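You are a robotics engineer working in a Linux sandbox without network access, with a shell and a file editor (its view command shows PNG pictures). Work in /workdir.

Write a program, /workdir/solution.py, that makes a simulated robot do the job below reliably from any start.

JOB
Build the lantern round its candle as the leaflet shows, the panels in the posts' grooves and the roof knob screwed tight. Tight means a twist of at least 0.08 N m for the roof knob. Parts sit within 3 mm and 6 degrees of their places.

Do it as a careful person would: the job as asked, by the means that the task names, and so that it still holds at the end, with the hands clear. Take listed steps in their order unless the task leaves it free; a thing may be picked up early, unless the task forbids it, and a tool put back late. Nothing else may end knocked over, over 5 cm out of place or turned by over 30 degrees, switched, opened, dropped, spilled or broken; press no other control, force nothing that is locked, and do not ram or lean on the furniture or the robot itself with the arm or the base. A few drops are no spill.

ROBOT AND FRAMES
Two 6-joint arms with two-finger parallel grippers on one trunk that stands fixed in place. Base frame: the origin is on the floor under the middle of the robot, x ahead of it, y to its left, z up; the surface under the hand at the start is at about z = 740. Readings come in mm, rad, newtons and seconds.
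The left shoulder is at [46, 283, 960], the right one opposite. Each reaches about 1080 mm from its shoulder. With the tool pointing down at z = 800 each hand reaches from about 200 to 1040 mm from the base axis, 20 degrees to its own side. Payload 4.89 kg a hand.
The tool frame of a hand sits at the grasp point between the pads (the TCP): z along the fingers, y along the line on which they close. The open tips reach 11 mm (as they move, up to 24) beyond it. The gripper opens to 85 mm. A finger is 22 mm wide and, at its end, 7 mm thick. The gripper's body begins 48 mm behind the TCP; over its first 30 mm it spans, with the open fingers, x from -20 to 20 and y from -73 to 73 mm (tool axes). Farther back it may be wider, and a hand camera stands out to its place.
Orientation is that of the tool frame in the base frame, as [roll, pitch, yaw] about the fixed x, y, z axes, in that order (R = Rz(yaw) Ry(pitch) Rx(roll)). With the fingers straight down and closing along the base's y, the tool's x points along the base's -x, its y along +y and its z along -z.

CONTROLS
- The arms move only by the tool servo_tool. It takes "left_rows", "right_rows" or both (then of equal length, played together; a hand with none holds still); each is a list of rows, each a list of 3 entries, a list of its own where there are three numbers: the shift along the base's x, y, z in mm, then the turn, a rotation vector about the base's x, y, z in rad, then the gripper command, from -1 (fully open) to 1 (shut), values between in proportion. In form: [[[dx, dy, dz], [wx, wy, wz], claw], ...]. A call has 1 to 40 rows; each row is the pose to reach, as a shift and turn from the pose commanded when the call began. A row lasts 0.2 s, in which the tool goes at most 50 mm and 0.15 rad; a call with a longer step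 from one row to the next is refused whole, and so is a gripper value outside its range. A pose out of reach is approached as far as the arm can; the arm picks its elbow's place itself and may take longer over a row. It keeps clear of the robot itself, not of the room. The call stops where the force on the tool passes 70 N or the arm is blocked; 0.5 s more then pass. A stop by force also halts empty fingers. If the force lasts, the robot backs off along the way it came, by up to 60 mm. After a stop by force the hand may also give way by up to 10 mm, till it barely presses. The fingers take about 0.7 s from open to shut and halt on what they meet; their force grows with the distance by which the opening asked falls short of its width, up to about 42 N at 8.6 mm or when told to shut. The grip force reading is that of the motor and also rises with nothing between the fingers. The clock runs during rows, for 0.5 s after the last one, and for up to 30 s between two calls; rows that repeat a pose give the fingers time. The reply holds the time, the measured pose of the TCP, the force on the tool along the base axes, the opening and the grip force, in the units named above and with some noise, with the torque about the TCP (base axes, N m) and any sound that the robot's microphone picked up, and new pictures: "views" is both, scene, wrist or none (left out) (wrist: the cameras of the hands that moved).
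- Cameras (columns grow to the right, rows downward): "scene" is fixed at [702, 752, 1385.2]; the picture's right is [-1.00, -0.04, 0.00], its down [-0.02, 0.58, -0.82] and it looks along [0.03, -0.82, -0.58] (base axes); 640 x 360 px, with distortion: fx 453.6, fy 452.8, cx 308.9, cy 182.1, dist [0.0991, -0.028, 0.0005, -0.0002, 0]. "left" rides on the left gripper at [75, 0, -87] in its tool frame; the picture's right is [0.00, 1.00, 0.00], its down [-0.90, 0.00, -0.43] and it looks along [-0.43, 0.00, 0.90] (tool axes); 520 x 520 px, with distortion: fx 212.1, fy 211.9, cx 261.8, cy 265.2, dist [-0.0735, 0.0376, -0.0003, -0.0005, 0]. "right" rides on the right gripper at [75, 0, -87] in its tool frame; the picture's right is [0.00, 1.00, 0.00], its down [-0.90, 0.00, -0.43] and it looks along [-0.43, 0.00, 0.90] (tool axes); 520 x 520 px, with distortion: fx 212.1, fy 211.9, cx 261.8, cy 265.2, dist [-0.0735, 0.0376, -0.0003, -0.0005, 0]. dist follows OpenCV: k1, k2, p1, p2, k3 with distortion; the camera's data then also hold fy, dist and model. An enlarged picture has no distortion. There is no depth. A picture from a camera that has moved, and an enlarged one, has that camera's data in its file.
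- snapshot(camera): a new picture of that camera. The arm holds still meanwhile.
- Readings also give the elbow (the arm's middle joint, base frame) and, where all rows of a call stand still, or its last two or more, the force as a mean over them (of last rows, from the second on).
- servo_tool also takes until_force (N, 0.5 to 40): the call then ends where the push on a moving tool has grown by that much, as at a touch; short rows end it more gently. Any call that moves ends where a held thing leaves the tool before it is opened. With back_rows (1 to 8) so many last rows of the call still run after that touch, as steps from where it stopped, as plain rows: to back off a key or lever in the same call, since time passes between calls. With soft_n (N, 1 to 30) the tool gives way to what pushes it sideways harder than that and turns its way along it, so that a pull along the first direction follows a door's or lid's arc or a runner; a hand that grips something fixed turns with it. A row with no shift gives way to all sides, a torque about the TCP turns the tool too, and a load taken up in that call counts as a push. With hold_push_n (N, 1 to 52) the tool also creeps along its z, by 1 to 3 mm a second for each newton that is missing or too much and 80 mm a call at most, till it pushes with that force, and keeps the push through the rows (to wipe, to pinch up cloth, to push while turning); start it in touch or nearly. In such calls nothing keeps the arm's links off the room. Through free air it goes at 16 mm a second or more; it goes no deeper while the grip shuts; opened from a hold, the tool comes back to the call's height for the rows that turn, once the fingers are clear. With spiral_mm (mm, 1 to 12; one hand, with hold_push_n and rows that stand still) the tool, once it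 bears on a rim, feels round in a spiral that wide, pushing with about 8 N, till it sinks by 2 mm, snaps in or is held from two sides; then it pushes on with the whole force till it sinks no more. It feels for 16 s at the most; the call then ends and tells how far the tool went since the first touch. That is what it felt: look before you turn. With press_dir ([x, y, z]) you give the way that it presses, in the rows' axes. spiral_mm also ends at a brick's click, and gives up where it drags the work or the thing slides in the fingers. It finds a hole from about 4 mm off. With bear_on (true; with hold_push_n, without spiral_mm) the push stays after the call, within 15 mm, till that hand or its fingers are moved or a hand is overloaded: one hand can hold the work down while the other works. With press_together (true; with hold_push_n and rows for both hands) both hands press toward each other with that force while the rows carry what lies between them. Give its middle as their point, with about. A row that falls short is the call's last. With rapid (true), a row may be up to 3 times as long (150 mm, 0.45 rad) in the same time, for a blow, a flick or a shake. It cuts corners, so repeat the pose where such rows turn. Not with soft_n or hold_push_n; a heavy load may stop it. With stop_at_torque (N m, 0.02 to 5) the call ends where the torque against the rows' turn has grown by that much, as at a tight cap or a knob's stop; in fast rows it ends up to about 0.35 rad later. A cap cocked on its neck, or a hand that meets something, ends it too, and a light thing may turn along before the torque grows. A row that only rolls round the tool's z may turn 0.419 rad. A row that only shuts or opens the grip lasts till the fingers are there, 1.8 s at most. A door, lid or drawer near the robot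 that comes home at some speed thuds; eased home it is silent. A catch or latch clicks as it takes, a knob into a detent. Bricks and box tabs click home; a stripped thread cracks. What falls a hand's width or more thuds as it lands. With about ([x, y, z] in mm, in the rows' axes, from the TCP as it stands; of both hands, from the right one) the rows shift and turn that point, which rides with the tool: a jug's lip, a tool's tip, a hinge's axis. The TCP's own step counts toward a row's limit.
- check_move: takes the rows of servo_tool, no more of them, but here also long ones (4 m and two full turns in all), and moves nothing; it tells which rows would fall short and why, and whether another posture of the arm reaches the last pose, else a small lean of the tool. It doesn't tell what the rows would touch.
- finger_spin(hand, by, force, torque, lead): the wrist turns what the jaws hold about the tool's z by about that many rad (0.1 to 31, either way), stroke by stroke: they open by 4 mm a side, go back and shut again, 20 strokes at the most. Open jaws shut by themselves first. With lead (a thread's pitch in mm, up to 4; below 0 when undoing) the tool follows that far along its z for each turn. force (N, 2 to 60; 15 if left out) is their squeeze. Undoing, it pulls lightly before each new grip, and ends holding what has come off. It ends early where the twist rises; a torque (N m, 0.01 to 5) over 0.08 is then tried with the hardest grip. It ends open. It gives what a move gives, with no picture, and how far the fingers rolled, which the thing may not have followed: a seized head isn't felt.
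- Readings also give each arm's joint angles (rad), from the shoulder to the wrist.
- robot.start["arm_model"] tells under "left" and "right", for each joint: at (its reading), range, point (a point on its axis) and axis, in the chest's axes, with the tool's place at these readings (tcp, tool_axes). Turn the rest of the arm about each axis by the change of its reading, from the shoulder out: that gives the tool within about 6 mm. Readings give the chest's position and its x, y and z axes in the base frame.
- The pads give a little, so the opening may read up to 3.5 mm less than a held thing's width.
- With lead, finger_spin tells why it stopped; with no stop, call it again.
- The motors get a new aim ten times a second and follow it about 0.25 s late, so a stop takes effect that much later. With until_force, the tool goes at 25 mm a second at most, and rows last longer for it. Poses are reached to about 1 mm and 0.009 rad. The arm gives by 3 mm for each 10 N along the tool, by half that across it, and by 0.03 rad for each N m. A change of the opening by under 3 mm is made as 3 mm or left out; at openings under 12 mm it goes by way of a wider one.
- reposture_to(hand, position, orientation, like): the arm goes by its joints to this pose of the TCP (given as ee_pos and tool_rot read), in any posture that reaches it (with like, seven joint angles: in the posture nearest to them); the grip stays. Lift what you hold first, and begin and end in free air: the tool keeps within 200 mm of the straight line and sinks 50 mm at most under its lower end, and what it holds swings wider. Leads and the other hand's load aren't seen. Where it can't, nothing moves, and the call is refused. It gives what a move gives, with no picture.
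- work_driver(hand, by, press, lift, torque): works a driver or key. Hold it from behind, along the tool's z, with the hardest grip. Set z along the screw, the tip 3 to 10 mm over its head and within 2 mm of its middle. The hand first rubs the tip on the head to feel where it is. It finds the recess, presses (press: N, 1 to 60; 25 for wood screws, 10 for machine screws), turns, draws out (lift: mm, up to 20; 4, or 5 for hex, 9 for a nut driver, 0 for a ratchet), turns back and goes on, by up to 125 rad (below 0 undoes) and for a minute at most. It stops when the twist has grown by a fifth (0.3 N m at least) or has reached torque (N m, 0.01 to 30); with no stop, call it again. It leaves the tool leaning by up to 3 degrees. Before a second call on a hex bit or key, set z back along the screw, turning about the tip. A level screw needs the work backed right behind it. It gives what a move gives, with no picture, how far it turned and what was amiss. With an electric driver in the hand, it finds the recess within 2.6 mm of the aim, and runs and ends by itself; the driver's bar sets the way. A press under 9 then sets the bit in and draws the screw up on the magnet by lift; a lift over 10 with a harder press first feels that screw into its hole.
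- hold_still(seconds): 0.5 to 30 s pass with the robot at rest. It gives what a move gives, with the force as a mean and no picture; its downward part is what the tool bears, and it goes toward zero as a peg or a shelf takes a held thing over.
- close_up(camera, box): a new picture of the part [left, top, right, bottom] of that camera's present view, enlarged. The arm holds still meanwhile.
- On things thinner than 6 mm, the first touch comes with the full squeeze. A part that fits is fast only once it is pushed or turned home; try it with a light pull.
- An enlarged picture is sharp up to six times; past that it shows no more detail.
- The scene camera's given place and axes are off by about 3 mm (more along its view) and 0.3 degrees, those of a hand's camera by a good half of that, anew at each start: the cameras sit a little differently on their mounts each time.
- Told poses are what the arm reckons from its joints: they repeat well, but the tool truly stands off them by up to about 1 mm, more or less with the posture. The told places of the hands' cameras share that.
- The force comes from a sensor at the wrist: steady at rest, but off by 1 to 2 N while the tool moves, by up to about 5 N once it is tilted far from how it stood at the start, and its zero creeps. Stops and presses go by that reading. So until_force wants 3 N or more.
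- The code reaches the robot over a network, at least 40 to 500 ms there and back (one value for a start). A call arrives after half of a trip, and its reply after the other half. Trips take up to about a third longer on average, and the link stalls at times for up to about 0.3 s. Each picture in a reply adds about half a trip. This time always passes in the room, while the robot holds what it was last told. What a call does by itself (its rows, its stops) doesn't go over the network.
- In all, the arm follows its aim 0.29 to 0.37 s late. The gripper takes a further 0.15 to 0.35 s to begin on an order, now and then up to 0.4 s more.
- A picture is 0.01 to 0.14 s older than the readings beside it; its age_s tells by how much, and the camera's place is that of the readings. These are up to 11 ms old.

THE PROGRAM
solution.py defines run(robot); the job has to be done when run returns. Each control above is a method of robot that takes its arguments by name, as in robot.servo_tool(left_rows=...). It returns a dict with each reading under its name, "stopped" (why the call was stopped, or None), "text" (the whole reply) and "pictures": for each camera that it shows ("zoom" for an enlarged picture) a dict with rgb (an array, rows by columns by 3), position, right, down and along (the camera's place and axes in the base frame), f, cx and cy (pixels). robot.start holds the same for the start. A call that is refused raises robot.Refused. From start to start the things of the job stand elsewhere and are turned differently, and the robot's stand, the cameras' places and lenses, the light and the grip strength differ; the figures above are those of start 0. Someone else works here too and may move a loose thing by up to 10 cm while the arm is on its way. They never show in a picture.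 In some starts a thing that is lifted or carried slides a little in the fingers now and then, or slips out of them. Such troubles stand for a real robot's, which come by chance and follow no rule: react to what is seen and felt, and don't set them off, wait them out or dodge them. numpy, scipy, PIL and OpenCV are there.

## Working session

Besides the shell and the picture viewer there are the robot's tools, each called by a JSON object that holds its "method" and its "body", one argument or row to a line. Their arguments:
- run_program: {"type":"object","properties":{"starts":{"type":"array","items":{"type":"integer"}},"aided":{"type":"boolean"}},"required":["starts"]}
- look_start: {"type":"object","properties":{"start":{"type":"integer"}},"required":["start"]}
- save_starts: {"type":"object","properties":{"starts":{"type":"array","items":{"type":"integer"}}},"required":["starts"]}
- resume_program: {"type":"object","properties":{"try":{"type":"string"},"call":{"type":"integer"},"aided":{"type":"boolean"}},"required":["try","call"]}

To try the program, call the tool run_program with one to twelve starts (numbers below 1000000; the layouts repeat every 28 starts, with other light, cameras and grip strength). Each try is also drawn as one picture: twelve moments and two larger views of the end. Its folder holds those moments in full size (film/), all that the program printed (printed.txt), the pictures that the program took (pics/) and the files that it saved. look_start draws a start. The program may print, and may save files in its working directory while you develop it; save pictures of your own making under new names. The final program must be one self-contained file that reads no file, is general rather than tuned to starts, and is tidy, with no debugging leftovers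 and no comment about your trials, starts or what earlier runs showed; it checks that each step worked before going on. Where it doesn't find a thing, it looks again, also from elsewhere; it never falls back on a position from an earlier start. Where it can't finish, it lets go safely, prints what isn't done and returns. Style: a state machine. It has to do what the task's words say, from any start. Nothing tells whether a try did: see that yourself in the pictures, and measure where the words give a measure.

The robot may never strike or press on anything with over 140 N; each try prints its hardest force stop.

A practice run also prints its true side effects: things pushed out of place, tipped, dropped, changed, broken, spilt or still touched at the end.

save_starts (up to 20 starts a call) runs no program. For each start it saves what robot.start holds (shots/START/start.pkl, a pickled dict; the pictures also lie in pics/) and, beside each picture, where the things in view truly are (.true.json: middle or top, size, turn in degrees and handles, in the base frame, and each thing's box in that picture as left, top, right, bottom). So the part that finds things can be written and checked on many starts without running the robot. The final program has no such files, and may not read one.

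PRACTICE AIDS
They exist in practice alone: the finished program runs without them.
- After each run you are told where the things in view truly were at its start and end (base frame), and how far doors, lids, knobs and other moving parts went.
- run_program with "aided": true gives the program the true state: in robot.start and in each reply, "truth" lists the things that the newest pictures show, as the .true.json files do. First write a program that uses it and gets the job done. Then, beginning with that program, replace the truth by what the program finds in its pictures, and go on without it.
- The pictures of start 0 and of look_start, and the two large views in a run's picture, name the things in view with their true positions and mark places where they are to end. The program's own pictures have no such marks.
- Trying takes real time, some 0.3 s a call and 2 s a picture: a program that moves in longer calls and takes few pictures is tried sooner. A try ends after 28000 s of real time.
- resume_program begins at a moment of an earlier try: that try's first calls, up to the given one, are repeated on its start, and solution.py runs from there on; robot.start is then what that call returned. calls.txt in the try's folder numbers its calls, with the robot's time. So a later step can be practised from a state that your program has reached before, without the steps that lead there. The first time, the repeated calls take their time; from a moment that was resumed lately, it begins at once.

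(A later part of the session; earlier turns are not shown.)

```bash
cd /workdir; sed -n 850,960p runs/026_start119/log.txt | cut -c1-170
```

```text
[474 t1134 r2101] lower
      feel 12.2 free rel [ 0.26 -0.01  5.16] y0.1 t[ 0.4 -0.2] F[ 0.4 -0.4 -0.3] T[0.07 0.04 0.01]
      feel 11.7 STOP rel [0.06 0.04 0.26] y0.1 t[ 0.4 -0.1] F[ 0.3 -0.6  0.4] T[0.09 0.03 0.  ]
[476 t1139 r2110] release
    v166 dome 0.83 n2 d[-0.01 -0.13  0.  ] r[0. 0. 0.] at [ 774.24 -167.1   967.  ] y-0.3 t[0. 0.]
    v166 dome 0.83 n2 d[-0.01 -0.13  0.  ] r[0. 0. 0.] at [ 774.24 -167.1   967.  ] y-0.3 t[0. 0.]
[479 t1143 r2118] choose
[479 t1143 r2118] choose
==================== knob right [ 828.6 -588.8  775.2] yaw -40 lean 0 -> [ 774.2 -167.  1013.2] yaw 60 lean 0
[479 t1143 r2118] view_seat
    v167 lantern 0.86 n3 d[-0.11 -0.13  0.  ] r[0.  0.  0.3] at [ 774.57 -166.31  749.  ] y-0.0 t[0. 0.]
    v167 lantern 0.87 n4 d[-0.19 -0.25  0.32] r[0.  0.  0.3] at [ 774.49 -166.44  749.32] y-0.0 t[0. 0.]
    v167 roof 0.74 n3 d[0.03 0.13 0.  ] r[0.  0.  0.1] at [ 774.17 -166.97  905.  ] y0.1 t[0. 0.]
[482 t1149 r2126] sight
    v168 knob 0.97 n2 d[ 0.01 -0.02  0.  ] r[0. 0. 0.] at [ 828.63 -588.8   749.  ] y-100.0 t[0. 0.]
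[485 t1157 r2136] pick
    v170 knob 0.93 n2 d[-0.    0.04  0.  ] r[0. 0. 0.] at [ 828.63 -588.76  749.  ] y-100.0 t[0. 0.]
    v171 knob 0.96 n2 d[ 0.29 -0.1   0.  ] r[0. 0. 0.] at [ 828.96 -588.69  762.24] y-99.9 t[ 0. -0.]
[493 t1172 r2154] bring
      >> 1175.9 ['stopped in row 7 (right hand): the held thing left the tool; the commanded pose is now the measured one']
Trouble: the knob has left the fingers
[494 t1176 r2158] recover
[494 t1176 r2158] release
[496 t1180 r2162] survey
    v173 lantern 0.87 n3 d[-0.    0.26  0.  ] r[ 0.   0.  -0.2] at [ 774.57 -166.05  749.  ] y-0.2 t[0. 0.]
    v172 knob 0.00 n2 d[0. 0. 0.] r[0. 0. 0.] at [ 912.22 -249.67  749.  ] y0.0 t[0. 0.]
    v172 knob 0.00 n2 d[0. 0. 0.] r[0. 0. 0.] at [ 882.22 -213.67  749.  ] y0.0 t[0. 0.]
    v172 knob 0.00 n2 d[0. 0. 0.] r[0. 0. 0.] at [722.22 -59.67 749.  ] y0.0 t[0. 0.]
    v172 knob 0.00 n2 d[0. 0. 0.] r[0. 0. 0.] at [ 896.22 -273.67  749.  ] y0.0 t[0. 0.]
    v172 knob 0.00 n2 d[-2.29 -0.22  0.  ] r[0. 0. 0.] at [911.94 -59.89 749.  ] y0.0 t[0. 0.]
    v175 knob 0.00 n2 d[0. 0. 0.] r[0. 0. 0.] at [ 820.21 -521.89  749.  ] y-99.9 t[0. 0.]
    v174 knob 0.71 n2 d[-0.74  0.37  0.  ] r[0. 0. 0.] at [ 877.29 -492.5   749.  ] y0.0 t[0. 0.]
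    v176 knob 0.95 n2 d[0.42 0.68 0.  ] r[0. 0. 0.] at [ 877.71 -491.82  749.  ] y0.0 t[0. 0.]
[503 t1191 r2177] choose
==================== knob right [ 877.7 -491.8  775.2] yaw -40 lean 0 -> [ 774.2 -166.7 1013.2] yaw 60 lean 0
[503 t1191 r2177] view_seat
    v177 lantern 0.85 n3 d[ 0.02 -0.19  0.  ] r[0.  0.  0.1] at [ 774.58 -166.25  749.  ] y-0.1 t[0. 0.]
    v177 lantern 0.87 n4 d[-0.01 -0.24  0.11] r[0.  0.  0.1] at [ 774.55 -166.29  749.11] y-0.1 t[0. 0.]
    v177 roof 0.76 n3 d[-0.01  0.    0.  ] r[0.  0.  0.1] at [ 774.17 -166.9   905.  ] y0.1 t[0. 0.]
[506 t1199 r2189] sight
    v178 knob 1.00 n2 d[ 0.41 -0.56  0.  ] r[0. 0. 0.] at [ 878.12 -492.38  749.  ] y-100.0 t[0. 0.]
[509 t1207 r2200] pick
    v180 knob 0.86 n2 d[ 0.15 -0.16  0.  ] r[0. 0. 0.] at [ 878.26 -492.54  749.  ] y-100.0 t[0. 0.]
    v181 knob 0.85 n2 d[ 1.74 -1.27  0.  ] r[0. 0. 0.] at [ 879.81 -494.05  762.98] y-100.2 t[0.2 0.2]
    v181 knob 0.83 n2 d[ 1.84 -1.35  0.  ] r[0. 0. 0.] at [ 879.91 -494.14  762.98] y-100.2 t[0.2 0.2]
    v181 knob 0.82 n2 d[-0.02 -0.03 10.5 ] r[0. 0. 0.] at [ 878.05 -492.81  765.28] y-100.2 t[0.2 0.2]
    v181 knob 0.82 n2 d[-0.02 -0.03 10.5 ] r[0. 0. 0.] at [ 878.05 -492.81  765.28] y-100.2 t[0.2 0.2]
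[517 t1222 r2217] bring
      feel 30.0 free rel [ 0.35  0.12 43.7 ] y0.2 t[-0.1 -0.2] F[ 0.3 -0.3 -0.3] T[0.07 0.01 0.02]
    v182 knob 0.70 n2 d[ 0.05  0.01 -0.  ] r[0. 0. 0.] at [ 774.58 -166.79 1030.74] y0.1 t[-0.  -0.2]
    v182 knob 0.70 n2 d[ 0.05  0.01 -0.  ] r[0. 0. 0.] at [ 774.58 -166.79 1030.74] y0.1 t[-0.  -0.2]
    v182 knob 0.70 n2 d[ 0.03 -0.02  8.23] r[0. 0. 0.] at [ 774.56 -166.82 1030.77] y0.1 t[-0.  -0.2]
    v182 knob 0.70 n2 d[ 0.03 -0.02  8.23] r[0. 0. 0.] at [ 774.56 -166.82 1030.77] y0.1 t[-0.  -0.2]
    v182 lantern 0.80 n3 d[-0.1  -0.03  0.  ] r[ 0.   0.  -0.1] at [ 774.48 -166.27  749.  ] y-0.2 t[0. 0.]
    v182 lantern 0.83 n4 d[-0.27 -0.26  0.43] r[ 0.   0.  -0.1] at [ 774.32 -166.5   749.43] y-0.2 t[0. 0.]
[520 t1247 r2261] sound
      feel 35.0 free rel [-5.29  3.04  8.82] y0.3 t[-0.1 -0.2] F[ 0.6 -0.4 -0.4] T[0.08 0.07 0.04]
      feel 22.0 STOP rel [-5.82  3.1   2.82] y0.3 t[-0.  -0.1] F[-0.4 -0.2 -0.4] T[0.01 0.   0.01]
    v183 knob 0.82 n2 d[-1.02 -1.77  0.  ] r[0. 0. 0.] at [ 767.63 -165.78  999.4 ] y0.1 t[-0.  -0.1]
    v183 knob 0.80 n2 d[-1.04 -1.82  0.  ] r[0. 0. 0.] at [ 767.6  -165.83  999.4 ] y0.1 t[-0.  -0.1]
    v183 knob 0.79 n2 d[-0.03  0.02  7.53] r[0. 0. 0.] at [ 768.61 -163.99  998.73] y0.1 t[-0.  -0.1]
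    v183 knob 0.79 n2 d[-0.03  0.02  7.53] r[0. 0. 0.] at [ 768.61 -163.99  998.73] y0.1 t[-0.  -0.1]
    v183 knob 0.82 n2 d[-1.02 -1.77  0.  ] r[0. 0. 0.] at [ 767.63 -165.78  999.4 ] y0.1 t[-0.  -0.1]
    v183 knob 0.80 n2 d[-1.04 -1.82  0.  ] r[0. 0. 0.] at [ 767.6  -165.83  999.4 ] y0.1 t[-0.  -0.1]
    v183 knob 0.52 n1 d[ 0.01 -0.01  0.  ] r[0. 0. 0.] at [ 768.66 -164.02  999.4 ] y0.1 t[-0.  -0.1]
    v183 knob 0.52 n1 d[ 0.01 -0.01  0.  ] r[0. 0. 0.] at [ 768.66 -164.02  999.4 ] y0.1 t[-0.  -0.1]
[525 t1262 r2280] enter
      feel 6.0 free rel [0.4  0.24 6.45] y0.3 t[-0.1 -0.2] F[-0.4 -0.2 -0.6] T[ 0.07 -0.09  0.02]
    v184 knob 0.78 n2 d[-0.   -0.08 -0.  ] r[0. 0. 0.] at [ 774.45 -166.7   993.44] y0.1 t[-0.  -0.2]
    v184 knob 0.79 n2 d[-0.01 -0.08 -0.  ] r[0. 0. 0.] at [ 774.44 -166.7   993.44] y0.1 t[-0.  -0.2]
    v184 knob 0.82 n2 d[ 0.02 -0.01  9.48] r[0. 0. 0.] at [ 774.47 -166.63  994.72] y0.1 t[-0.  -0.2]
    v184 knob 0.82 n2 d[ 0.02 -0.01  9.48] r[0. 0. 0.] at [ 774.47 -166.63  994.72] y0.1 t[-0.  -0.2]
    v184 knob 0.78 n2 d[-0.   -0.08 -0.  ] r[0. 0. 0.] at [ 774.45 -166.7   993.44] y0.1 t[-0.  -0.2]
    v184 knob 0.79 n2 d[-0.01 -0.08 -0.  ] r[0. 0. 0.] at [ 774.44 -166.7   993.44] y0.1 t[-0.  -0.2]
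    v184 knob 0.82 n1 d[ 0.06 -0.04 -0.  ] r[0. 0. 0.] at [ 774.51 -166.66  993.44] y0.1 t[-0.  -0.2]
    v184 knob 0.82 n1 d[ 0.06 -0.04 -0.  ] r[0. 0. 0.] at [ 774.51 -166.66  993.44] y0.1 t[-0.  -0.2]
    v184 lantern 0.75 n3 d[0.22 0.19 0.  ] r[0.  0.  0.1] at [ 774.7  -166.08  749.  ] y-0.1 t[0. 0.]
    v184 lantern 0.78 n4 d[0.16 0.07 0.27] r[0. 0. 0.] at [ 774.64 -166.2   749.27] y-0.2 t[0. 0.]
      feel 9.5 STOP rel [-0.04  0.07  4.55] y0.2 t[-0.  -0.1] F[-0.2  0.2  0.1] T[-0.03 -0.06  0.01]
    v185 knob 0.83 n2 d[-0.01 -0.01 -0.  ] r[0. 0. 0.] at [ 774.44 -166.62  993.54] y0.1 t[-0.  -0.2]
    v185 knob 0.83 n2 d[-0.02 -0.02 -0.  ] r[0. 0. 0.] at [ 774.44 -166.62  993.54] y0.1 t[-0.  -0.2]
    v185 knob 0.83 n2 d[ 0.1  -0.06  9.59] r[0. 0. 0.] at [ 774.55 -166.66  994.93] y0.1 t[-0.  -0.2]
    v185 knob 0.83 n2 d[ 0.1  -0.06  9.59] r[0. 0. 0.] at [ 774.55 -166.66  994.93] y0.1 t[-0.  -0.2]
    v185 knob 0.83 n2 d[-0.01 -0.01 -0.  ] r[0. 0. 0.] at [ 774.44 -166.62  993.54] y0.1 t[-0.  -0.2]
    v185 knob 0.83 n2 d[-0.02 -0.02 -0.  ] r[0. 0. 0.] at [ 774.44 -166.62  993.54] y0.1 t[-0.  -0.2]
    v185 knob 0.84 n1 d[-0.  0. -0.] r[0. 0. 0.] at [ 774.45 -166.6   993.54] y0.1 t[-0.  -0.2]
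    v185 knob 0.84 n1 d[-0.  0. -0.] r[0. 0. 0.] at [ 774.45 -166.6   993.54] y0.1 t[-0.  -0.2]
    v185 lantern 0.74 n3 d[-0.03  0.05  0.  ] r[0. 0. 0.] at [ 774.67 -166.03  749.  ] y-0.1 t[0. 0.]
    v185 lantern 0.80 n4 d[-0.09 -0.07  0.28] r[ 0.  0. -0.] at [ 774.61 -166.15  749.28] y-0.2 t[0. 0.]
      feel 9.5 STOP rel [0.33 0.02 4.44] y0.2 t[-0.  -0.1] F[-0.1 -0.8  0.5] T[ 0.11 -0.02  0.02]
    v186 knob 0.88 n2 d[ 0.02  0.05 -0.  ] r[0. 0. 0.] at [ 774.57 -166.46  993.54] y0.1 t[-0.  -0.2]
    v186 knob 0.88 n2 d[ 0.02  0.06 -0.  ] r[0. 0. 0.] at [ 774.56 -166.46  993.54] y0.1 t[-0.  -0.2]
    v186 knob 0.81 n2 d[ 0.03 -0.02  9.57] r[0. 0. 0.] at [ 774.58 -166.54  994.91] y0.1 t[-0.  -0.2]
    v186 knob 0.81 n2 d[ 0.03 -0.02  9.57] r[0. 0. 0.] at [ 774.58 -166.54  994.91] y0.1 t[-0.  -0.2]
    v186 knob 0.88 n2 d[ 0.02  0.05 -0.  ] r[0. 0. 0.] at [ 774.57 -166.46  993.54] y0.1 t[-0.  -0.2]
    v186 knob 0.88 n2 d[ 0.02  0.06 -0.  ] r[0. 0. 0.] at [ 774.56 -166.46  993.54] y0.1 t[-0.  -0.2]
    v186 knob 0.87 n1 d[-0.01  0.01 -0.  ] r[0. 0. 0.] at [ 774.53 -166.51  993.54] y0.1 t[-0.  -0.2]
    v186 knob 0.87 n1 d[-0.01  0.01 -0.  ] r[0. 0. 0.] at [ 774.53 -166.51  993.54] y0.1 t[-0.  -0.2]
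    v186 lantern 0.72 n3 d[0.06 0.02 0.  ] r[ 0.  0. -0.] at [ 774.73 -166.01  749.  ] y-0.1 t[0. 0.]
    v186 lantern 0.74 n4 d[ 0.   -0.09  0.28] r[ 0.   0.  -0.1] at [ 774.68 -166.12  749.28] y-0.2 t[0. 0.]
      feel 9.5 STOP rel [0.36 0.21 4.39] y0.2 t[-0.  -0.1] F[0.5 0.1 0.7] T[-0.02  0.06  0.  ]
    v187 knob 0.81 n2 d[ 0.   -0.03 -0.  ] r[0. 0. 0.] at [ 774.57 -166.5   993.54] y0.1 t[-0.  -0.2]
    v187 knob 0.81 n2 d[ 0.   -0.03 -0.  ] r[0. 0. 0.] at [ 774.56 -166.5   993.54] y0.1 t[-0.  -0.2]
    v187 knob 0.83 n2 d[ 0.06 -0.04  9.54] r[0. 0. 0.] at [ 774.62 -166.5   994.88] y0.1 t[-0.  -0.2]
    v187 knob 0.83 n2 d[ 0.06 -0.04  9.54] r[0. 0. 0.] at [ 774.62 -166.5   994.88] y0.1 t[-0.  -0.2]
    v187 knob 0.81 n2 d[ 0.   -0.03 -0.  ] r[0. 0. 0.] at [ 774.57 -166.5   993.54] y0.1 t[-0.  -0.2]
    v187 knob 0.81 n2 d[ 0.   -0.03 -0.  ] r[0. 0. 0.] at [ 774.56 -166.5   993.54] y0.1 t[-0.  -0.2]
    v187 knob 0.80 n1 d[ 0.02 -0.01 -0.  ] r[0. 0. 0.] at [ 774.58 -166.48  993.54] y0.1 t[-0.  -0.2]
    v187 knob 0.80 n1 d[ 0.02 -0.01 -0.  ] r[0. 0. 0.] at [ 774.58 -166.48  993.54] y0.1 t[-0.  -0.2]
    v187 lantern 0.76 n3 d[-0.07 -0.05  0.  ] r[0. 0. 0.] at [ 774.67 -166.06  749.  ] y-0.1 t[0. 0.]
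    v187 lantern 0.77 n4 d[-0.11 -0.16  0.26] r[ 0.   0.  -0.1] at [ 774.62 -166.17  749.26] y-0.2 t[0. 0.]
```

```bash
cd /workdir; grep -n "=====\|Trouble\|>>" runs/026_start109/log.txt | cut -c1-200| tail -40;  grep -n "=====\|Trouble\|>>" runs/026_start111/log.txt | cut -c1-200 | tail -40
```

```text
131:==================== dish right [ 967.5 -439.5  776.6] yaw -0 lean 0 -> [ 770.8 -164.6  802.3] yaw 0 lean 20
167:==================== candle right [ 767.3 -515.8  809.5] yaw -0 lean 10 -> [ 772.7 -163.8  839. ] yaw -0 lean 10
201:==================== post right [850.3  -4.4 886.6] yaw 90 lean 10 -> [ 831.1 -222.4  894.6] yaw 0 lean 10
233:      >> 215.2 ['heard: thud', 'stopped in row 5 (right hand): the held thing left the tool; the commanded pose is now the measured one']
234:Trouble: the post has left the fingers
716:==================== post right [850.9  59.4 887.4] yaw 90 lean 20 -> [ 832.8 -217.8  895.4] yaw -90 lean 20
828:==================== post right [846.  -52.9 881.1] yaw 73 lean 0 -> [ 832.9 -106.   893.1] yaw 90 lean 0
892:==================== post left [914.6  63.3 886.6] yaw 0 lean 10 -> [ 714.5 -222.2  894.6] yaw 0 lean 10
959:==================== post left [915.2  -4.4 887.4] yaw -1 lean 20 -> [ 711.6 -106.8  895.4] yaw 0 lean 20
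1007:==================== panel right [768.1 196.5 868.5] yaw 90 lean 20 -> [ 831.6 -168.9  894.5] yaw 90 lean 20
1087:==================== panel left [920.3 205.3 868.5] yaw -90 lean 20 -> [ 770.4 -106.6  894.5] yaw 0 lean 20
1157:==================== panel right [818.4 194.1 868.5] yaw 90 lean 30 -> [ 767.3 -222.8  894.5] yaw 0 lean 30
1246:==================== panel left [870.1 205.2 868.5] yaw -90 lean 20 -> [ 716.  -160.2  894.5] yaw -90 lean 20
1320:==================== top frame left [714.2  89.  776.3] yaw 0 lean 10 -> [ 771.2 -103.1  922.3] yaw 0 lean 10
1352:==================== roof right [ 722.9 -353.6  818.8] yaw 0 lean 10 -> [ 771.4 -164.6  974.8] yaw 0 lean 10
1386:==================== dome right [ 848.  -518.7  771.4] yaw -40 lean 0 -> [ 774.1 -163.7  989.4] yaw 0 lean 0
1414:==================== knob right [ 675.7 -467.   775.2] yaw -40 lean 0 -> [ 774.1 -163.7 1013.2] yaw 40 lean 0
1426:      >> 1201.9 ['heard: thud', 'stopped in row 18 (right hand): the held thing left the tool; the commanded pose is now the measured one']
1427:Trouble: the knob has left the fingers
1440:==================== knob right [ 717.4 -298.1  775.2] yaw -40 lean 0 -> [ 774.2 -163.2 1013.2] yaw 40 lean 0
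1675:Trouble: the knob does not go in
1910:Trouble: the knob does not go in
1933:==================== knob right [ 715.7 -295.9  775.2] yaw -40 lean 0 -> [ 773.4 -163.6 1013.2] yaw 40 lean 0
1942:Trouble: the right hand finds no way
1949:==================== knob right [ 716.4 -297.1  775.2] yaw -40 lean 0 -> [ 774.5 -164.4 1013.2] yaw 60 lean 0
1958:Trouble: the right hand finds no way
1965:==================== knob right [ 716.1 -297.1  775.2] yaw -40 lean 0 -> [ 774.2 -164.3 1013.2] yaw 60 lean 0
1974:Trouble: the right hand finds no way
1981:==================== knob right [ 716.1 -297.1  775.2] yaw -40 lean 0 -> [ 774.3 -164.1 1013.2] yaw 60 lean 0
1990:Trouble: the right hand finds no way
1997:==================== knob right [ 716.2 -297.4  775.2] yaw -40 lean 0 -> [ 774.2 -164.6 1013.2] yaw 60 lean 0
2006:Trouble: the right hand finds no way
126:==================== dish right [ 879.5 -215.7  775.8] yaw -0 lean 0 -> [774.8 -66.5 799.8] yaw 0 lean 0
151:==================== candle right [ 941.6 -341.7  809.5] yaw -0 lean 10 -> [772.  -64.9 839. ] yaw -0 lean 10
183:==================== post left [915.4  95.5 886.6] yaw 0 lean 10 -> [832.5  -5.3 894.6] yaw -90 lean 10
204:      >> 209.9 ['stopped in row 8 (left hand): the held thing left the tool; the commanded pose is now the measured one']
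205:Trouble: the post has left the fingers
642:==================== post left [849.6  95.3 886.6] yaw -0 lean 10 -> [830.4  -7.4 894.6] yaw -0 lean 10
1020:==================== post left [849.3  95.2 886.6] yaw -0 lean 10 -> [830.8  -8.5 894.6] yaw -0 lean 10
1072:==================== post right [ 819.2 -184.   882.6] yaw 90 lean 10 -> [ 832.3 -127.   894.6] yaw 90 lean 10
1461:==================== post right [ 818.8 -184.3  882.6] yaw 90 lean 10 -> [ 832.4 -124.9  894.6] yaw 90 lean 10
1866:==================== post right [ 818.9 -180.2  882.6] yaw -90 lean 10 -> [ 832.5 -121.1  894.6] yaw -90 lean 10
2364:==================== post left [917.4 165.6 887.4] yaw -90 lean 20 -> [ 828.5 -123.3  895.4] yaw -0 lean 20
2723:==================== post right [ 819.2 -182.3  881.1] yaw 89 lean 0 -> [ 716.6 -125.1  893.1] yaw 0 lean 0
3127:==================== post left [851.7 163.4 886.6] yaw -90 lean 10 -> [716.6  -5.  894.6] yaw -90 lean 10
3182:==================== post right [ 819.1 -181.7  881.1] yaw 89 lean 0 -> [ 717.3 -124.1  893.1] yaw 0 lean 0
3591:==================== post right [ 819.2 -182.3  881.1] yaw 89 lean 0 -> [ 716.6 -123.2  893.1] yaw -0 lean 0
4005:==================== post right [ 819.5 -186.4  883.4] yaw 89 lean 20 -> [ 712.4 -123.1  895.4] yaw -0 lean 20
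4413:==================== post right [ 819.1 -184.4  882.6] yaw 89 lean 10 -> [ 714.4 -123.1  894.6] yaw -0 lean 10
4817:==================== post right [ 819.3 -180.1  882.6] yaw 89 lean -10 -> [ 718.4 -123.2  894.6] yaw -0 lean -10
5235:==================== post right [ 819.4 -182.6  881.1] yaw 89 lean 0 -> [ 716.5 -123.1  893.1] yaw -0 lean 0
5658:==================== post right [ 818.9 -188.5  883.3] yaw 89 lean 30 -> [ 710.7 -123.2  895.3] yaw -0 lean 30
```

```bash
cd /workdir; cat dev/mont.py; R=runs/026_start119; python3 dev/mont.py m1 3 420 $R/v170.jpg $R/v176.jpg $R/v178.jpg $R/v180.jpg $R/v181.jpg $R/v184.jpg
```

```text
import sys
from PIL import Image, ImageDraw
def mont(files,out,cols=3,size=None):
    ims=[Image.open(f).convert('RGB') for f in files]
    if size: ims=[i.resize((size,int(size*i.height/i.width)),Image.LANCZOS) for i in ims]
    w=max(i.width for i in ims);h=max(i.height for i in ims)
    W=Image.new('RGB',(w*min(cols,len(ims)),h*((len(ims)+cols-1)//cols)))
    for k,(i,f) in enumerate(zip(ims,files)):
        ImageDraw.Draw(i).text((3,3),f.split('/')[-1][:-4],fill=(0,255,0)); W.paste(i,((k%cols)*w,(k//cols)*h))
    W.save(out)
if __name__=='__main__':
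    mont(sys.argv[4:],'/workdir/pics/'+sys.argv[1]+'.png',int(sys.argv[2]),int(sys.argv[3]) or None)
```

View /workdir/pics/m1.png

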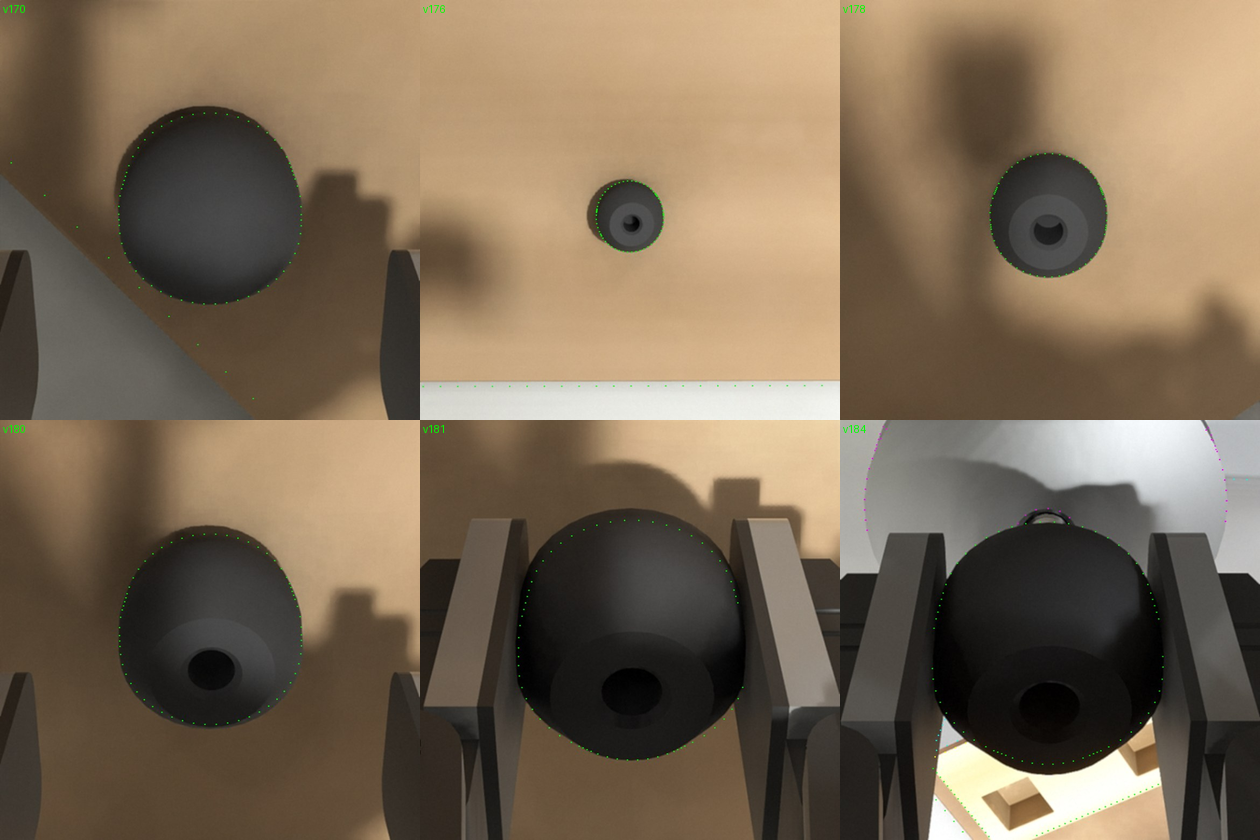

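```bash
cd /workdir; sed -n 1426,1452p runs/026_start109/log.txt | cut -c1-150; sed -n 1933,1948p runs/026_start109/log.txt | cut -c1-150; sed -n 228,240p runs/026_start109/log.txt | cut -c1-150; sed -n 200,212p runs/026_start111/log.txt | cut -c1-150; grep -n "^\[" runs/026_start109/log.txt | sed -n 28,45p
```

```text
      >> 1201.9 ['heard: thud', 'stopped in row 18 (right hand): the held thing left the tool; the commanded pose is now the measured one']
Trouble: the knob has left the fingers
[584 t1202 r2360] recover
[584 t1202 r2360] release
[586 t1206 r2364] survey
    v226 lantern 0.90 n3 d[-0.06 -0.04  0.  ] r[0. 0. 0.] at [ 774.36 -164.27  749.  ] y0.0 t[0. 0.]
    v227 knob 0.34 n2 d[-6.83  7.98  0.  ] r[0. 0. 0.] at [ 719.29 -307.94  749.  ] y-79.9 t[0. 0.]
    v225 knob 0.95 n2 d[-1.15 -0.26  0.  ] r[0. 0. 0.] at [ 717.44 -298.22  749.  ] y0.0 t[0. 0.]
    v225 knob 0.00 n2 d[0. 0. 0.] r[0. 0. 0.] at [ 910.59 -245.96  749.  ] y0.0 t[0. 0.]
    v225 knob 0.00 n2 d[0. 0. 0.] r[0. 0. 0.] at [720.59 -55.96 749.  ] y0.0 t[0. 0.]
    v225 knob 1.00 n2 d[-2.4 -0.   0. ] r[0. 0. 0.] at [910.19 -55.96 749.  ] y0.0 t[0. 0.]
    v225 knob 0.00 n2 d[0. 0. 0.] r[0. 0. 0.] at [ 880.59 -211.96  749.  ] y0.0 t[0. 0.]
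    v228 knob 1.00 n2 d[-0.03  0.16  0.  ] r[0. 0. 0.] at [ 717.41 -298.06  749.  ] y0.0 t[0. 0.]
[591 t1208 r2378] choose
==================== knob right [ 717.4 -298.1  775.2] yaw -40 lean 0 -> [ 774.2 -163.2 1013.2] yaw 40 lean 0
[591 t1208 r2378] view_seat
    v229 lantern 0.77 n3 d[ 0.14 -0.17  0.  ] r[ 0.  0. -0.] at [ 774.5  -164.44  749.  ] y0.0 t[0. 0.]
    v229 lantern 0.78 n4 d[-0.12 -0.39  0.65] r[ 0.  0. -0.] at [ 774.23 -164.66  749.65] y-0.0 t[0. 0.]
    v229 lantern 0.77 n3 d[ 0.14 -0.17  0.  ] r[ 0.  0. -0.] at [ 774.5  -164.44  749.  ] y0.0 t[0. 0.]
    v229 roof 0.63 n3 d[ 0.01  0.01 -0.  ] r[0. 0. 0.] at [ 774.37 -163.37  905.  ] y0.0 t[0. 0.]
[594 t1216 r2392] sight
    v230 knob 1.00 n2 d[0.64 0.06 0.  ] r[0. 0. 0.] at [ 718.05 -298.    749.  ] y-80.0 t[0. 0.]
[597 t1231 r2412] pick
    v232 knob 0.79 n2 d[ 0.41 -0.35  0.  ] r[0. 0. 0.] at [ 718.46 -298.35  749.  ] y-80.0 t[0. 0.]
    v233 knob 0.81 n2 d[ 0.77 -0.35  0.  ] r[0. 0. 0.] at [ 719.04 -298.65  762.78] y-80.3 t[0.1 0.1]
    v233 knob 0.91 n2 d[ 2.02 -1.45  0.  ] r[0. 0. 0.] at [ 720.29 -299.75  762.78] y-80.3 t[0.1 0.1]
    v233 knob 0.86 n2 d[ 0.25  0.29 10.01] r[0. 0. 0.] at [ 718.52 -298.01  764.58] y-80.3 t[0.1 0.1]
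==================== knob right [ 715.7 -295.9  775.2] yaw -40 lean 0 -> [ 773.4 -163.6 1013.2] yaw 40 lean 0
[815 t1696 r3193] view_seat
    v289 lantern 0.59 n3 d[ 1.03 -0.43  0.  ] r[ 0.   0.  -0.1] at [ 774.54 -165.12  749.  ] y-0.2 t[0. 0.]
    v289 lantern 0.67 n4 d[ 0.55 -0.82  1.23] r[ 0.  0. -0.] at [ 774.07 -165.51  750.23] y-0.2 t[0. 0.]
    v289 lantern 0.59 n3 d[ 1.02 -0.44  0.  ] r[ 0.   0.  -0.1] at [ 774.53 -165.13  749.  ] y-0.2 t[0. 0.]
    v289 roof 0.55 n3 d[0.15 0.2  0.  ] r[0.  0.  0.1] at [ 774.44 -163.95  905.  ] y-0.1 t[0. 0.]
[818 t1700 r3204] sight
    v290 knob 1.00 n2 d[ 1.06 -0.94  0.  ] r[0. 0. 0.] at [ 716.8  -296.87  749.  ] y-79.9 t[0. 0.]
[821 t1715 r3216] pick
Trouble: the right hand finds no way
[822 t1717 r3217] recover
[822 t1717 r3217] release
[823 t1720 r3218] survey
    v293 lantern 0.79 n3 d[ 0.04 -0.43  0.  ] r[ 0.  0. -0.] at [ 774.45 -165.65  749.  ] y-0.2 t[0. 0.]
    v294 knob 1.00 n2 d[-0.42 -0.25  0.  ] r[0. 0. 0.] at [ 716.37 -297.12  749.  ] y-79.9 t[0. 0.]
[827 t1722 r3225] choose
    v052 post 0.88 n3 d[-0.2   0.07  0.  ] r[-0.2 -0.  -0. ] at [851.85  -1.79 780.93] y-180.0 t[0.2 0. ]
    v052 post 0.88 n3 d[-0.2   0.08  0.  ] r[-0.2 -0.  -0. ] at [851.85  -1.8  780.93] y-180.0 t[0.2 0.1]
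    v052 post 0.88 n4 d[-0.2   0.18 12.74] r[-0.3 -0.  -0. ] at [851.85  -1.79 780.87] y-180.0 t[0.2 0.1]
    v052 post 0.88 n4 d[-0.2   0.24 12.69] r[-0.3 -0.   0. ] at [851.86  -1.77 780.82] y-180.0 t[0.2 0.1]
[111 t210 r494] bring
      >> 215.2 ['heard: thud', 'stopped in row 5 (right hand): the held thing left the tool; the commanded pose is now the measured one']
Trouble: the post has left the fingers
[113 t215 r501] recover
[113 t215 r501] release
[115 t219 r505] survey
    v054 lantern 0.87 n3 d[-0.32  0.28  0.  ] r[0.  0.  0.1] at [ 774.69 -164.09  749.  ] y0.1 t[0. 0.]
    v053 stocked 0.87 n3 d[ 1.25 -0.75  0.  ] r[ 0.   0.  -1.2] at [884.44  31.01 749.  ] y0.1 t[0. 0.]
    v053 stocked 0.45 n3 d[ 2.98 -1.72  0.  ] r[ 0.   0.  -1.3] at [854.17  24.04 749.  ] y-0.0 t[0. 0.]
    v050 post 0.86 n3 d[0.29 0.1  0.  ] r[ 0.  -0.2  0. ] at [918.37  95.21 781.48] y-90.0 t[-0.1  0. ]
    v050 post 0.87 n4 d[ 0.97  0.1  12.19] r[-0.   0.1  0. ] at [918.54  95.2  780.87] y-90.0 t[0.1 0. ]
    v050 post 0.87 n4 d[ 1.28  0.1  11.98] r[-0.   0.2 -0. ] at [918.6   95.21 780.67] y-90.0 t[0.2 0. ]
[109 t205 r497] bring
      >> 209.9 ['stopped in row 8 (left hand): the held thing left the tool; the commanded pose is now the measured one']
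Trouble: the post has left the fingers
[111 t210 r504] recover
[111 t210 r504] release
[113 t214 r507] survey
    v052 lantern 0.96 n3 d[-0.69  0.8   0.  ] r[ 0.   0.  -0.3] at [774.43 -65.26 749.  ] y-0.1 t[0. 0.]
    v051 stocked 0.45 n3 d[-0.38 -0.2   0.  ] r[0.  0.  1.6] at [892.26  82.2  749.  ] y2.9 t[0. 0.]
    v051 stocked 0.62 n3 d[1.26 2.54 0.  ] r[ 0.   0.  -3.9] at [885.91 164.94 749.  ] y-2.7 t[0. 0.]
    v051 stocked 0.19 n3 d[-1.56  2.17  0.  ] r[ 0.   0.  -2.6] at [ 631.09 -125.43  749.  ] y6.4 t[0. 0.]
237:[115 t219 r505] survey
715:[185 t375 r853] choose
717:[185 t375 r854] view_seat
720:[188 t388 r861] sight
727:[192 t394 r871] pick
737:[200 t408 r885] bring
745:[204 t426 r923] sound
756:[209 t436 r941] enter
770:[214 t447 r957] lower
773:[216 t450 r961] release
780:[219 t454 r967] survey
826:[226 t476 r1004] choose
827:[226 t476 r1004] choose
829:[227 t490 r1009] view_seat
832:[230 t495 r1016] sight
838:[233 t498 r1021] pick
848:[241 t512 r1047] bring
855:[244 t516 r1059] sound
```

View /workdir/runs/026_start111/film.png

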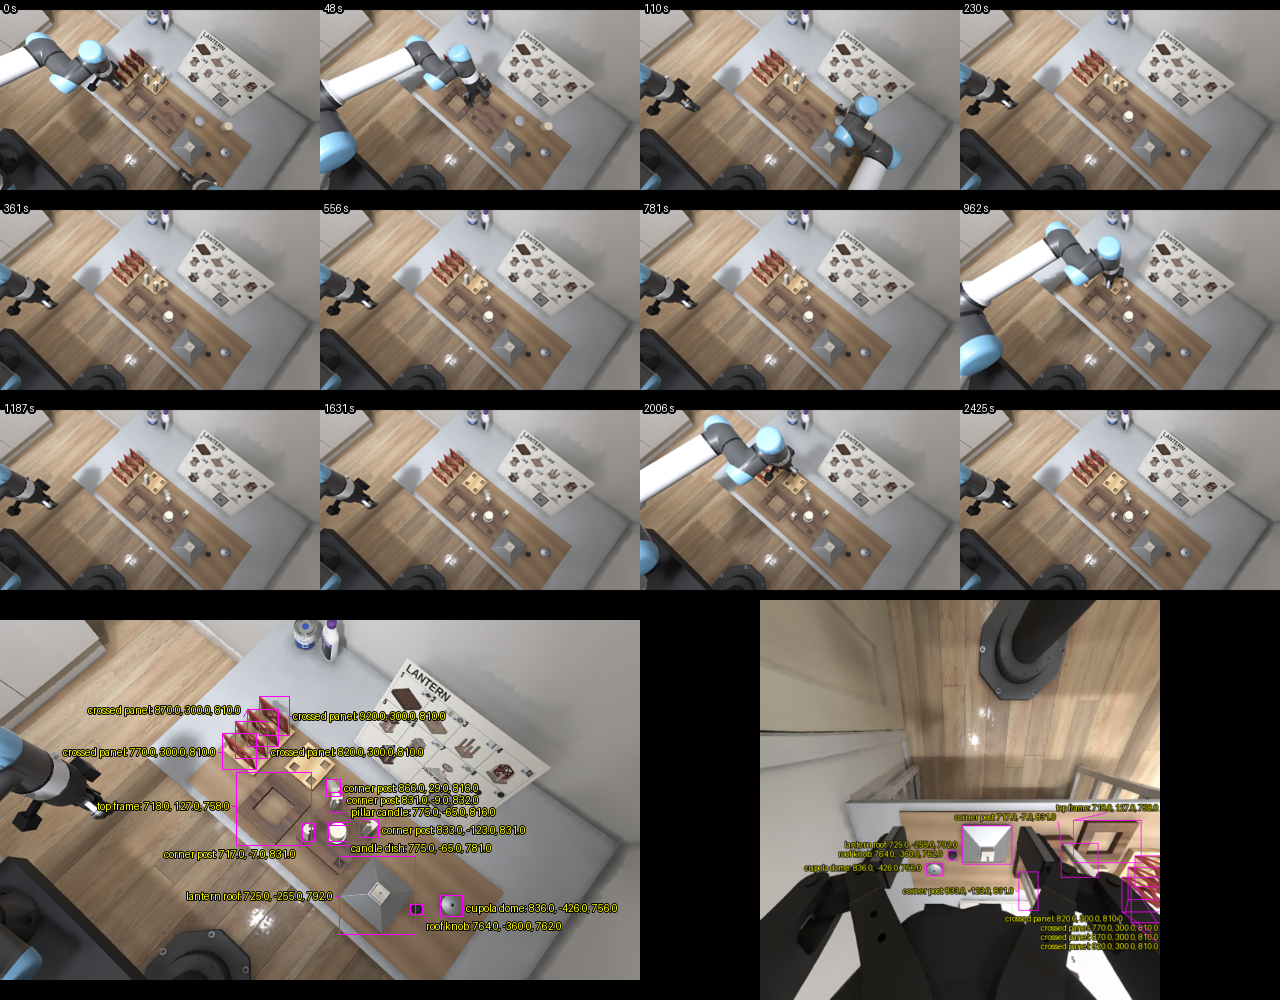

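```bash
cd /workdir; R=runs/026_start111; S=runs/026_start109; python3 dev/mont.py m1 3 520 $R/v051.jpg $R/v053.jpg $R/v054.jpg $S/v053.jpg $S/v055.jpg $S/v228.jpg; grep -n "^\[" $R/log.txt | sed -n 24,50p | tr '\n' ' '
```

```text
193:[101 t191 r476] pick 203:[109 t205 r497] bring 206:[111 t210 r504] recover 207:[111 t210 r504] release 208:[113 t214 r507] survey 641:[181 t350 r798] choose 643:[182 t361 r800] view_seat 645:[185 t367 r805] sight 652:[189 t369 r813] survey 1019:[247 t493 r1064] choose 1021:[248 t498 r1068] view_seat 1024:[250 t502 r1075] sight 1030:[253 t504 r1081] pick 1039:[261 t519 r1096] bring 1044:[264 t527 r1107] sound 1053:[269 t537 r1125] enter 1060:[272 t543 r1137] lower 1063:[274 t547 r1146] release 1070:[277 t551 r1154] choose 1071:[277 t551 r1154] choose 1073:[278 t556 r1157] view_seat 1076:[282 t562 r1163] sight 1078:[285 t565 r1170] survey 1460:[347 t696 r1470] choose 1462:[347 t696 r1471] view_seat 1466:[349 t700 r1477] sight 1468:[352 t703 r1482] survey 
```

View /workdir/pics/m1.png

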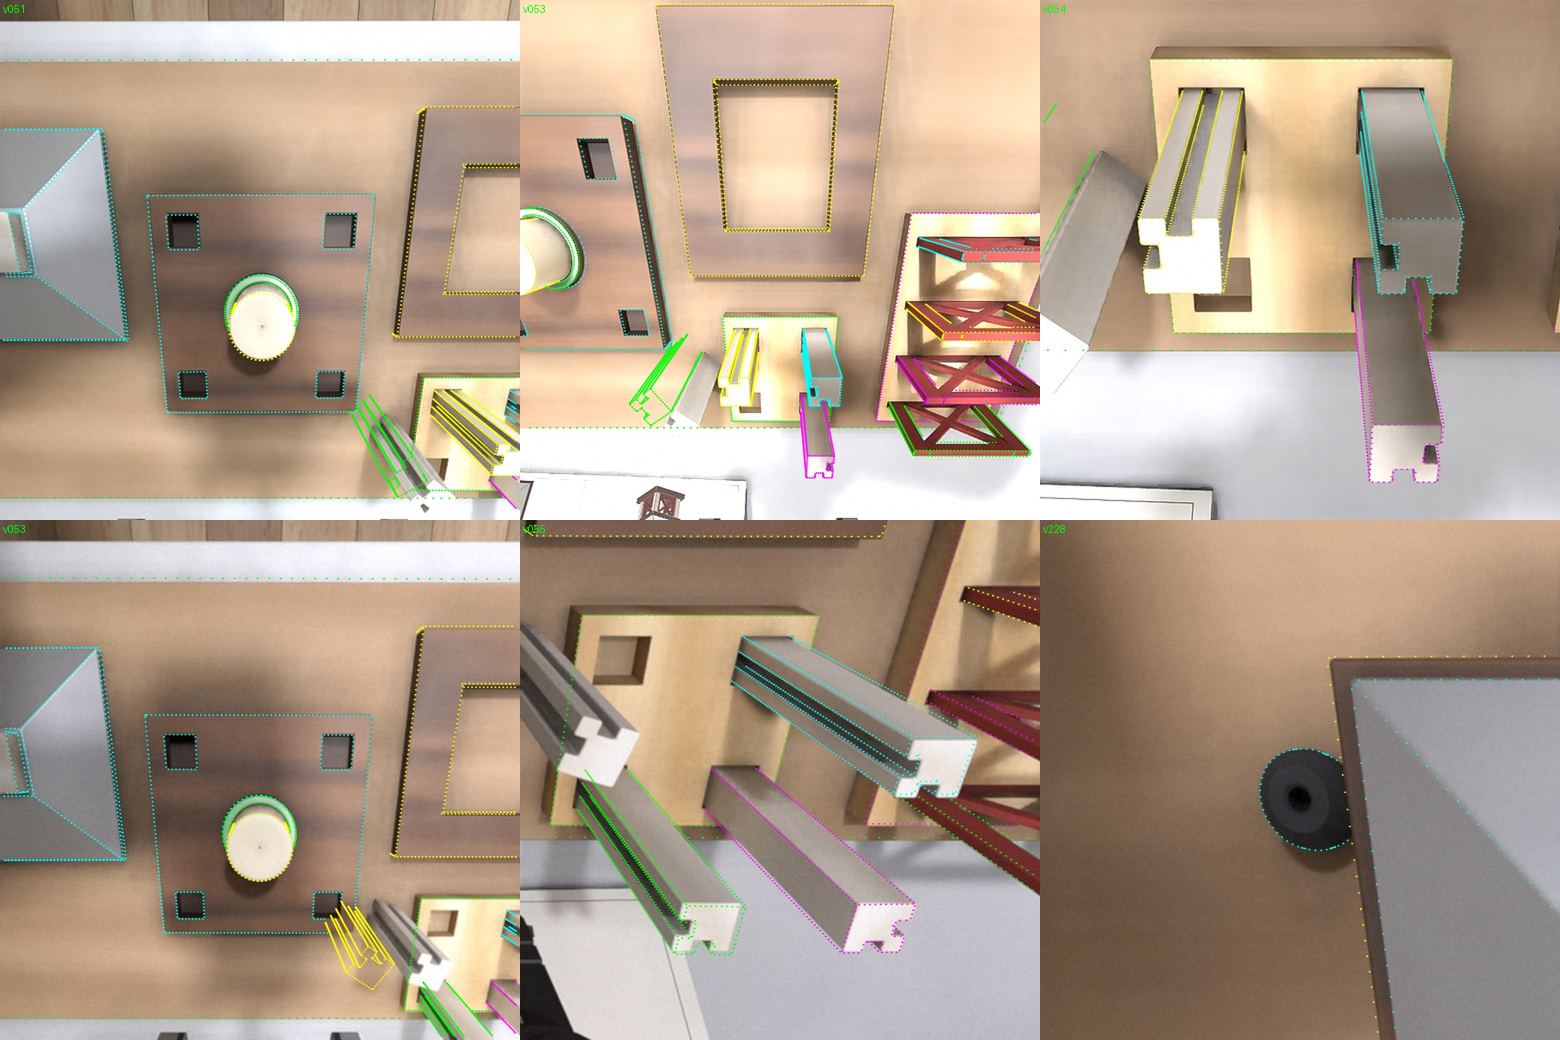

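```bash
cd /workdir; ls runs | wc -l; ls runs/*/log.txt | wc -l; grep -l "END.*built 15" runs/*/log.txt | wc -l; grep -B1 "has left the fingers" runs/*/log.txt | grep -v "^--" | sed 's/runs\///; s/\/log.txt//; s/; the commanded pose is now the measured one//' | cut -c1-170; head -5 runs/026_start109/calls.txt | cut -c1-300; sed -n 112,114p runs/026_start109/calls.txt | cut -c1-600
```

```text
97
77
47
015_start0-      >> 228.2 ['stopped in row 5 (right hand): the held thing left the tool']
015_start0:Trouble: the candle has left the fingers
017_start31-      >> 768.5 ['heard: thud', 'stopped in row 8 (right hand): the held thing left the tool']
017_start31:Trouble: the dome has left the fingers
018_start65-      >> 718.0 ['stopped in row 5 (right hand): the held thing left the tool']
018_start65:Trouble: the roof has left the fingers
018_start66-      >> 181.2 ['stopped in row 2 (right hand): the held thing left the tool']
018_start66:Trouble: the dish has left the fingers
018_start70-      >> 894.0 ['heard: thud', 'stopped in row 12 (left hand): the held thing left the tool']
018_start70:Trouble: the roof has left the fingers
018_start70-      >> 1000.5 ['stopped in row 4 (right hand): the held thing left the tool']
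018_start70:Trouble: the dome has left the fingers
019_start62-      >> 691.4 ['stopped in row 4 (left hand): the held thing left the tool']
019_start62:Trouble: the roof has left the fingers
019_start62-      >> 788.6 ['heard: thud', 'stopped in row 7 (right hand): the held thing left the tool']
019_start62:Trouble: the dome has left the fingers
022_start65-      >> 886.4 ['stopped in row 5 (right hand): the held thing left the tool']
022_start65:Trouble: the dome has left the fingers
023_start90-      >> 878.8 ['heard: thud', 'stopped in row 9 (right hand): the held thing left the tool']
023_start90:Trouble: the dome has left the fingers
026_start109-      >> 215.2 ['heard: thud', 'stopped in row 5 (right hand): the held thing left the tool']
026_start109:Trouble: the post has left the fingers
026_start109-      >> 1201.9 ['heard: thud', 'stopped in row 18 (right hand): the held thing left the tool']
026_start109:Trouble: the knob has left the fingers
026_start111-      >> 209.9 ['stopped in row 8 (left hand): the held thing left the tool']
026_start111:Trouble: the post has left the fingers
026_start112-      >> 183.1 ['stopped in row 4 (right hand): the held thing left the tool']
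026_start112:Trouble: the candle has left the fingers
026_start112-      >> 1001.3 ['stopped in row 6 (right hand): the held thing left the tool']
026_start112:Trouble: the roof has left the fingers
026_start114-      >> 854.5 ['stopped in row 5 (right hand): the held thing left the tool']
026_start114:Trouble: the roof has left the fingers
026_start115-      >> 129.2 ['stopped in row 5 (right hand): the held thing left the tool']
026_start115:Trouble: the dish has left the fingers
026_start115-      >> 989.9 ['heard: thud', 'stopped in row 11 (right hand): the held thing left the tool']
026_start115:Trouble: the roof has left the fingers
026_start119-      >> 1175.9 ['stopped in row 7 (right hand): the held thing left the tool']
026_start119:Trouble: the knob has left the fingers
1 1.3 s servo_tool
2 2.4 s servo_tool
3 4.5 s servo_tool
4 6.9 s servo_tool
5 7.0 s close_up
112 213.7 s servo_tool
113 215.2 s servo_tool
114 216.9 s servo_tool
```

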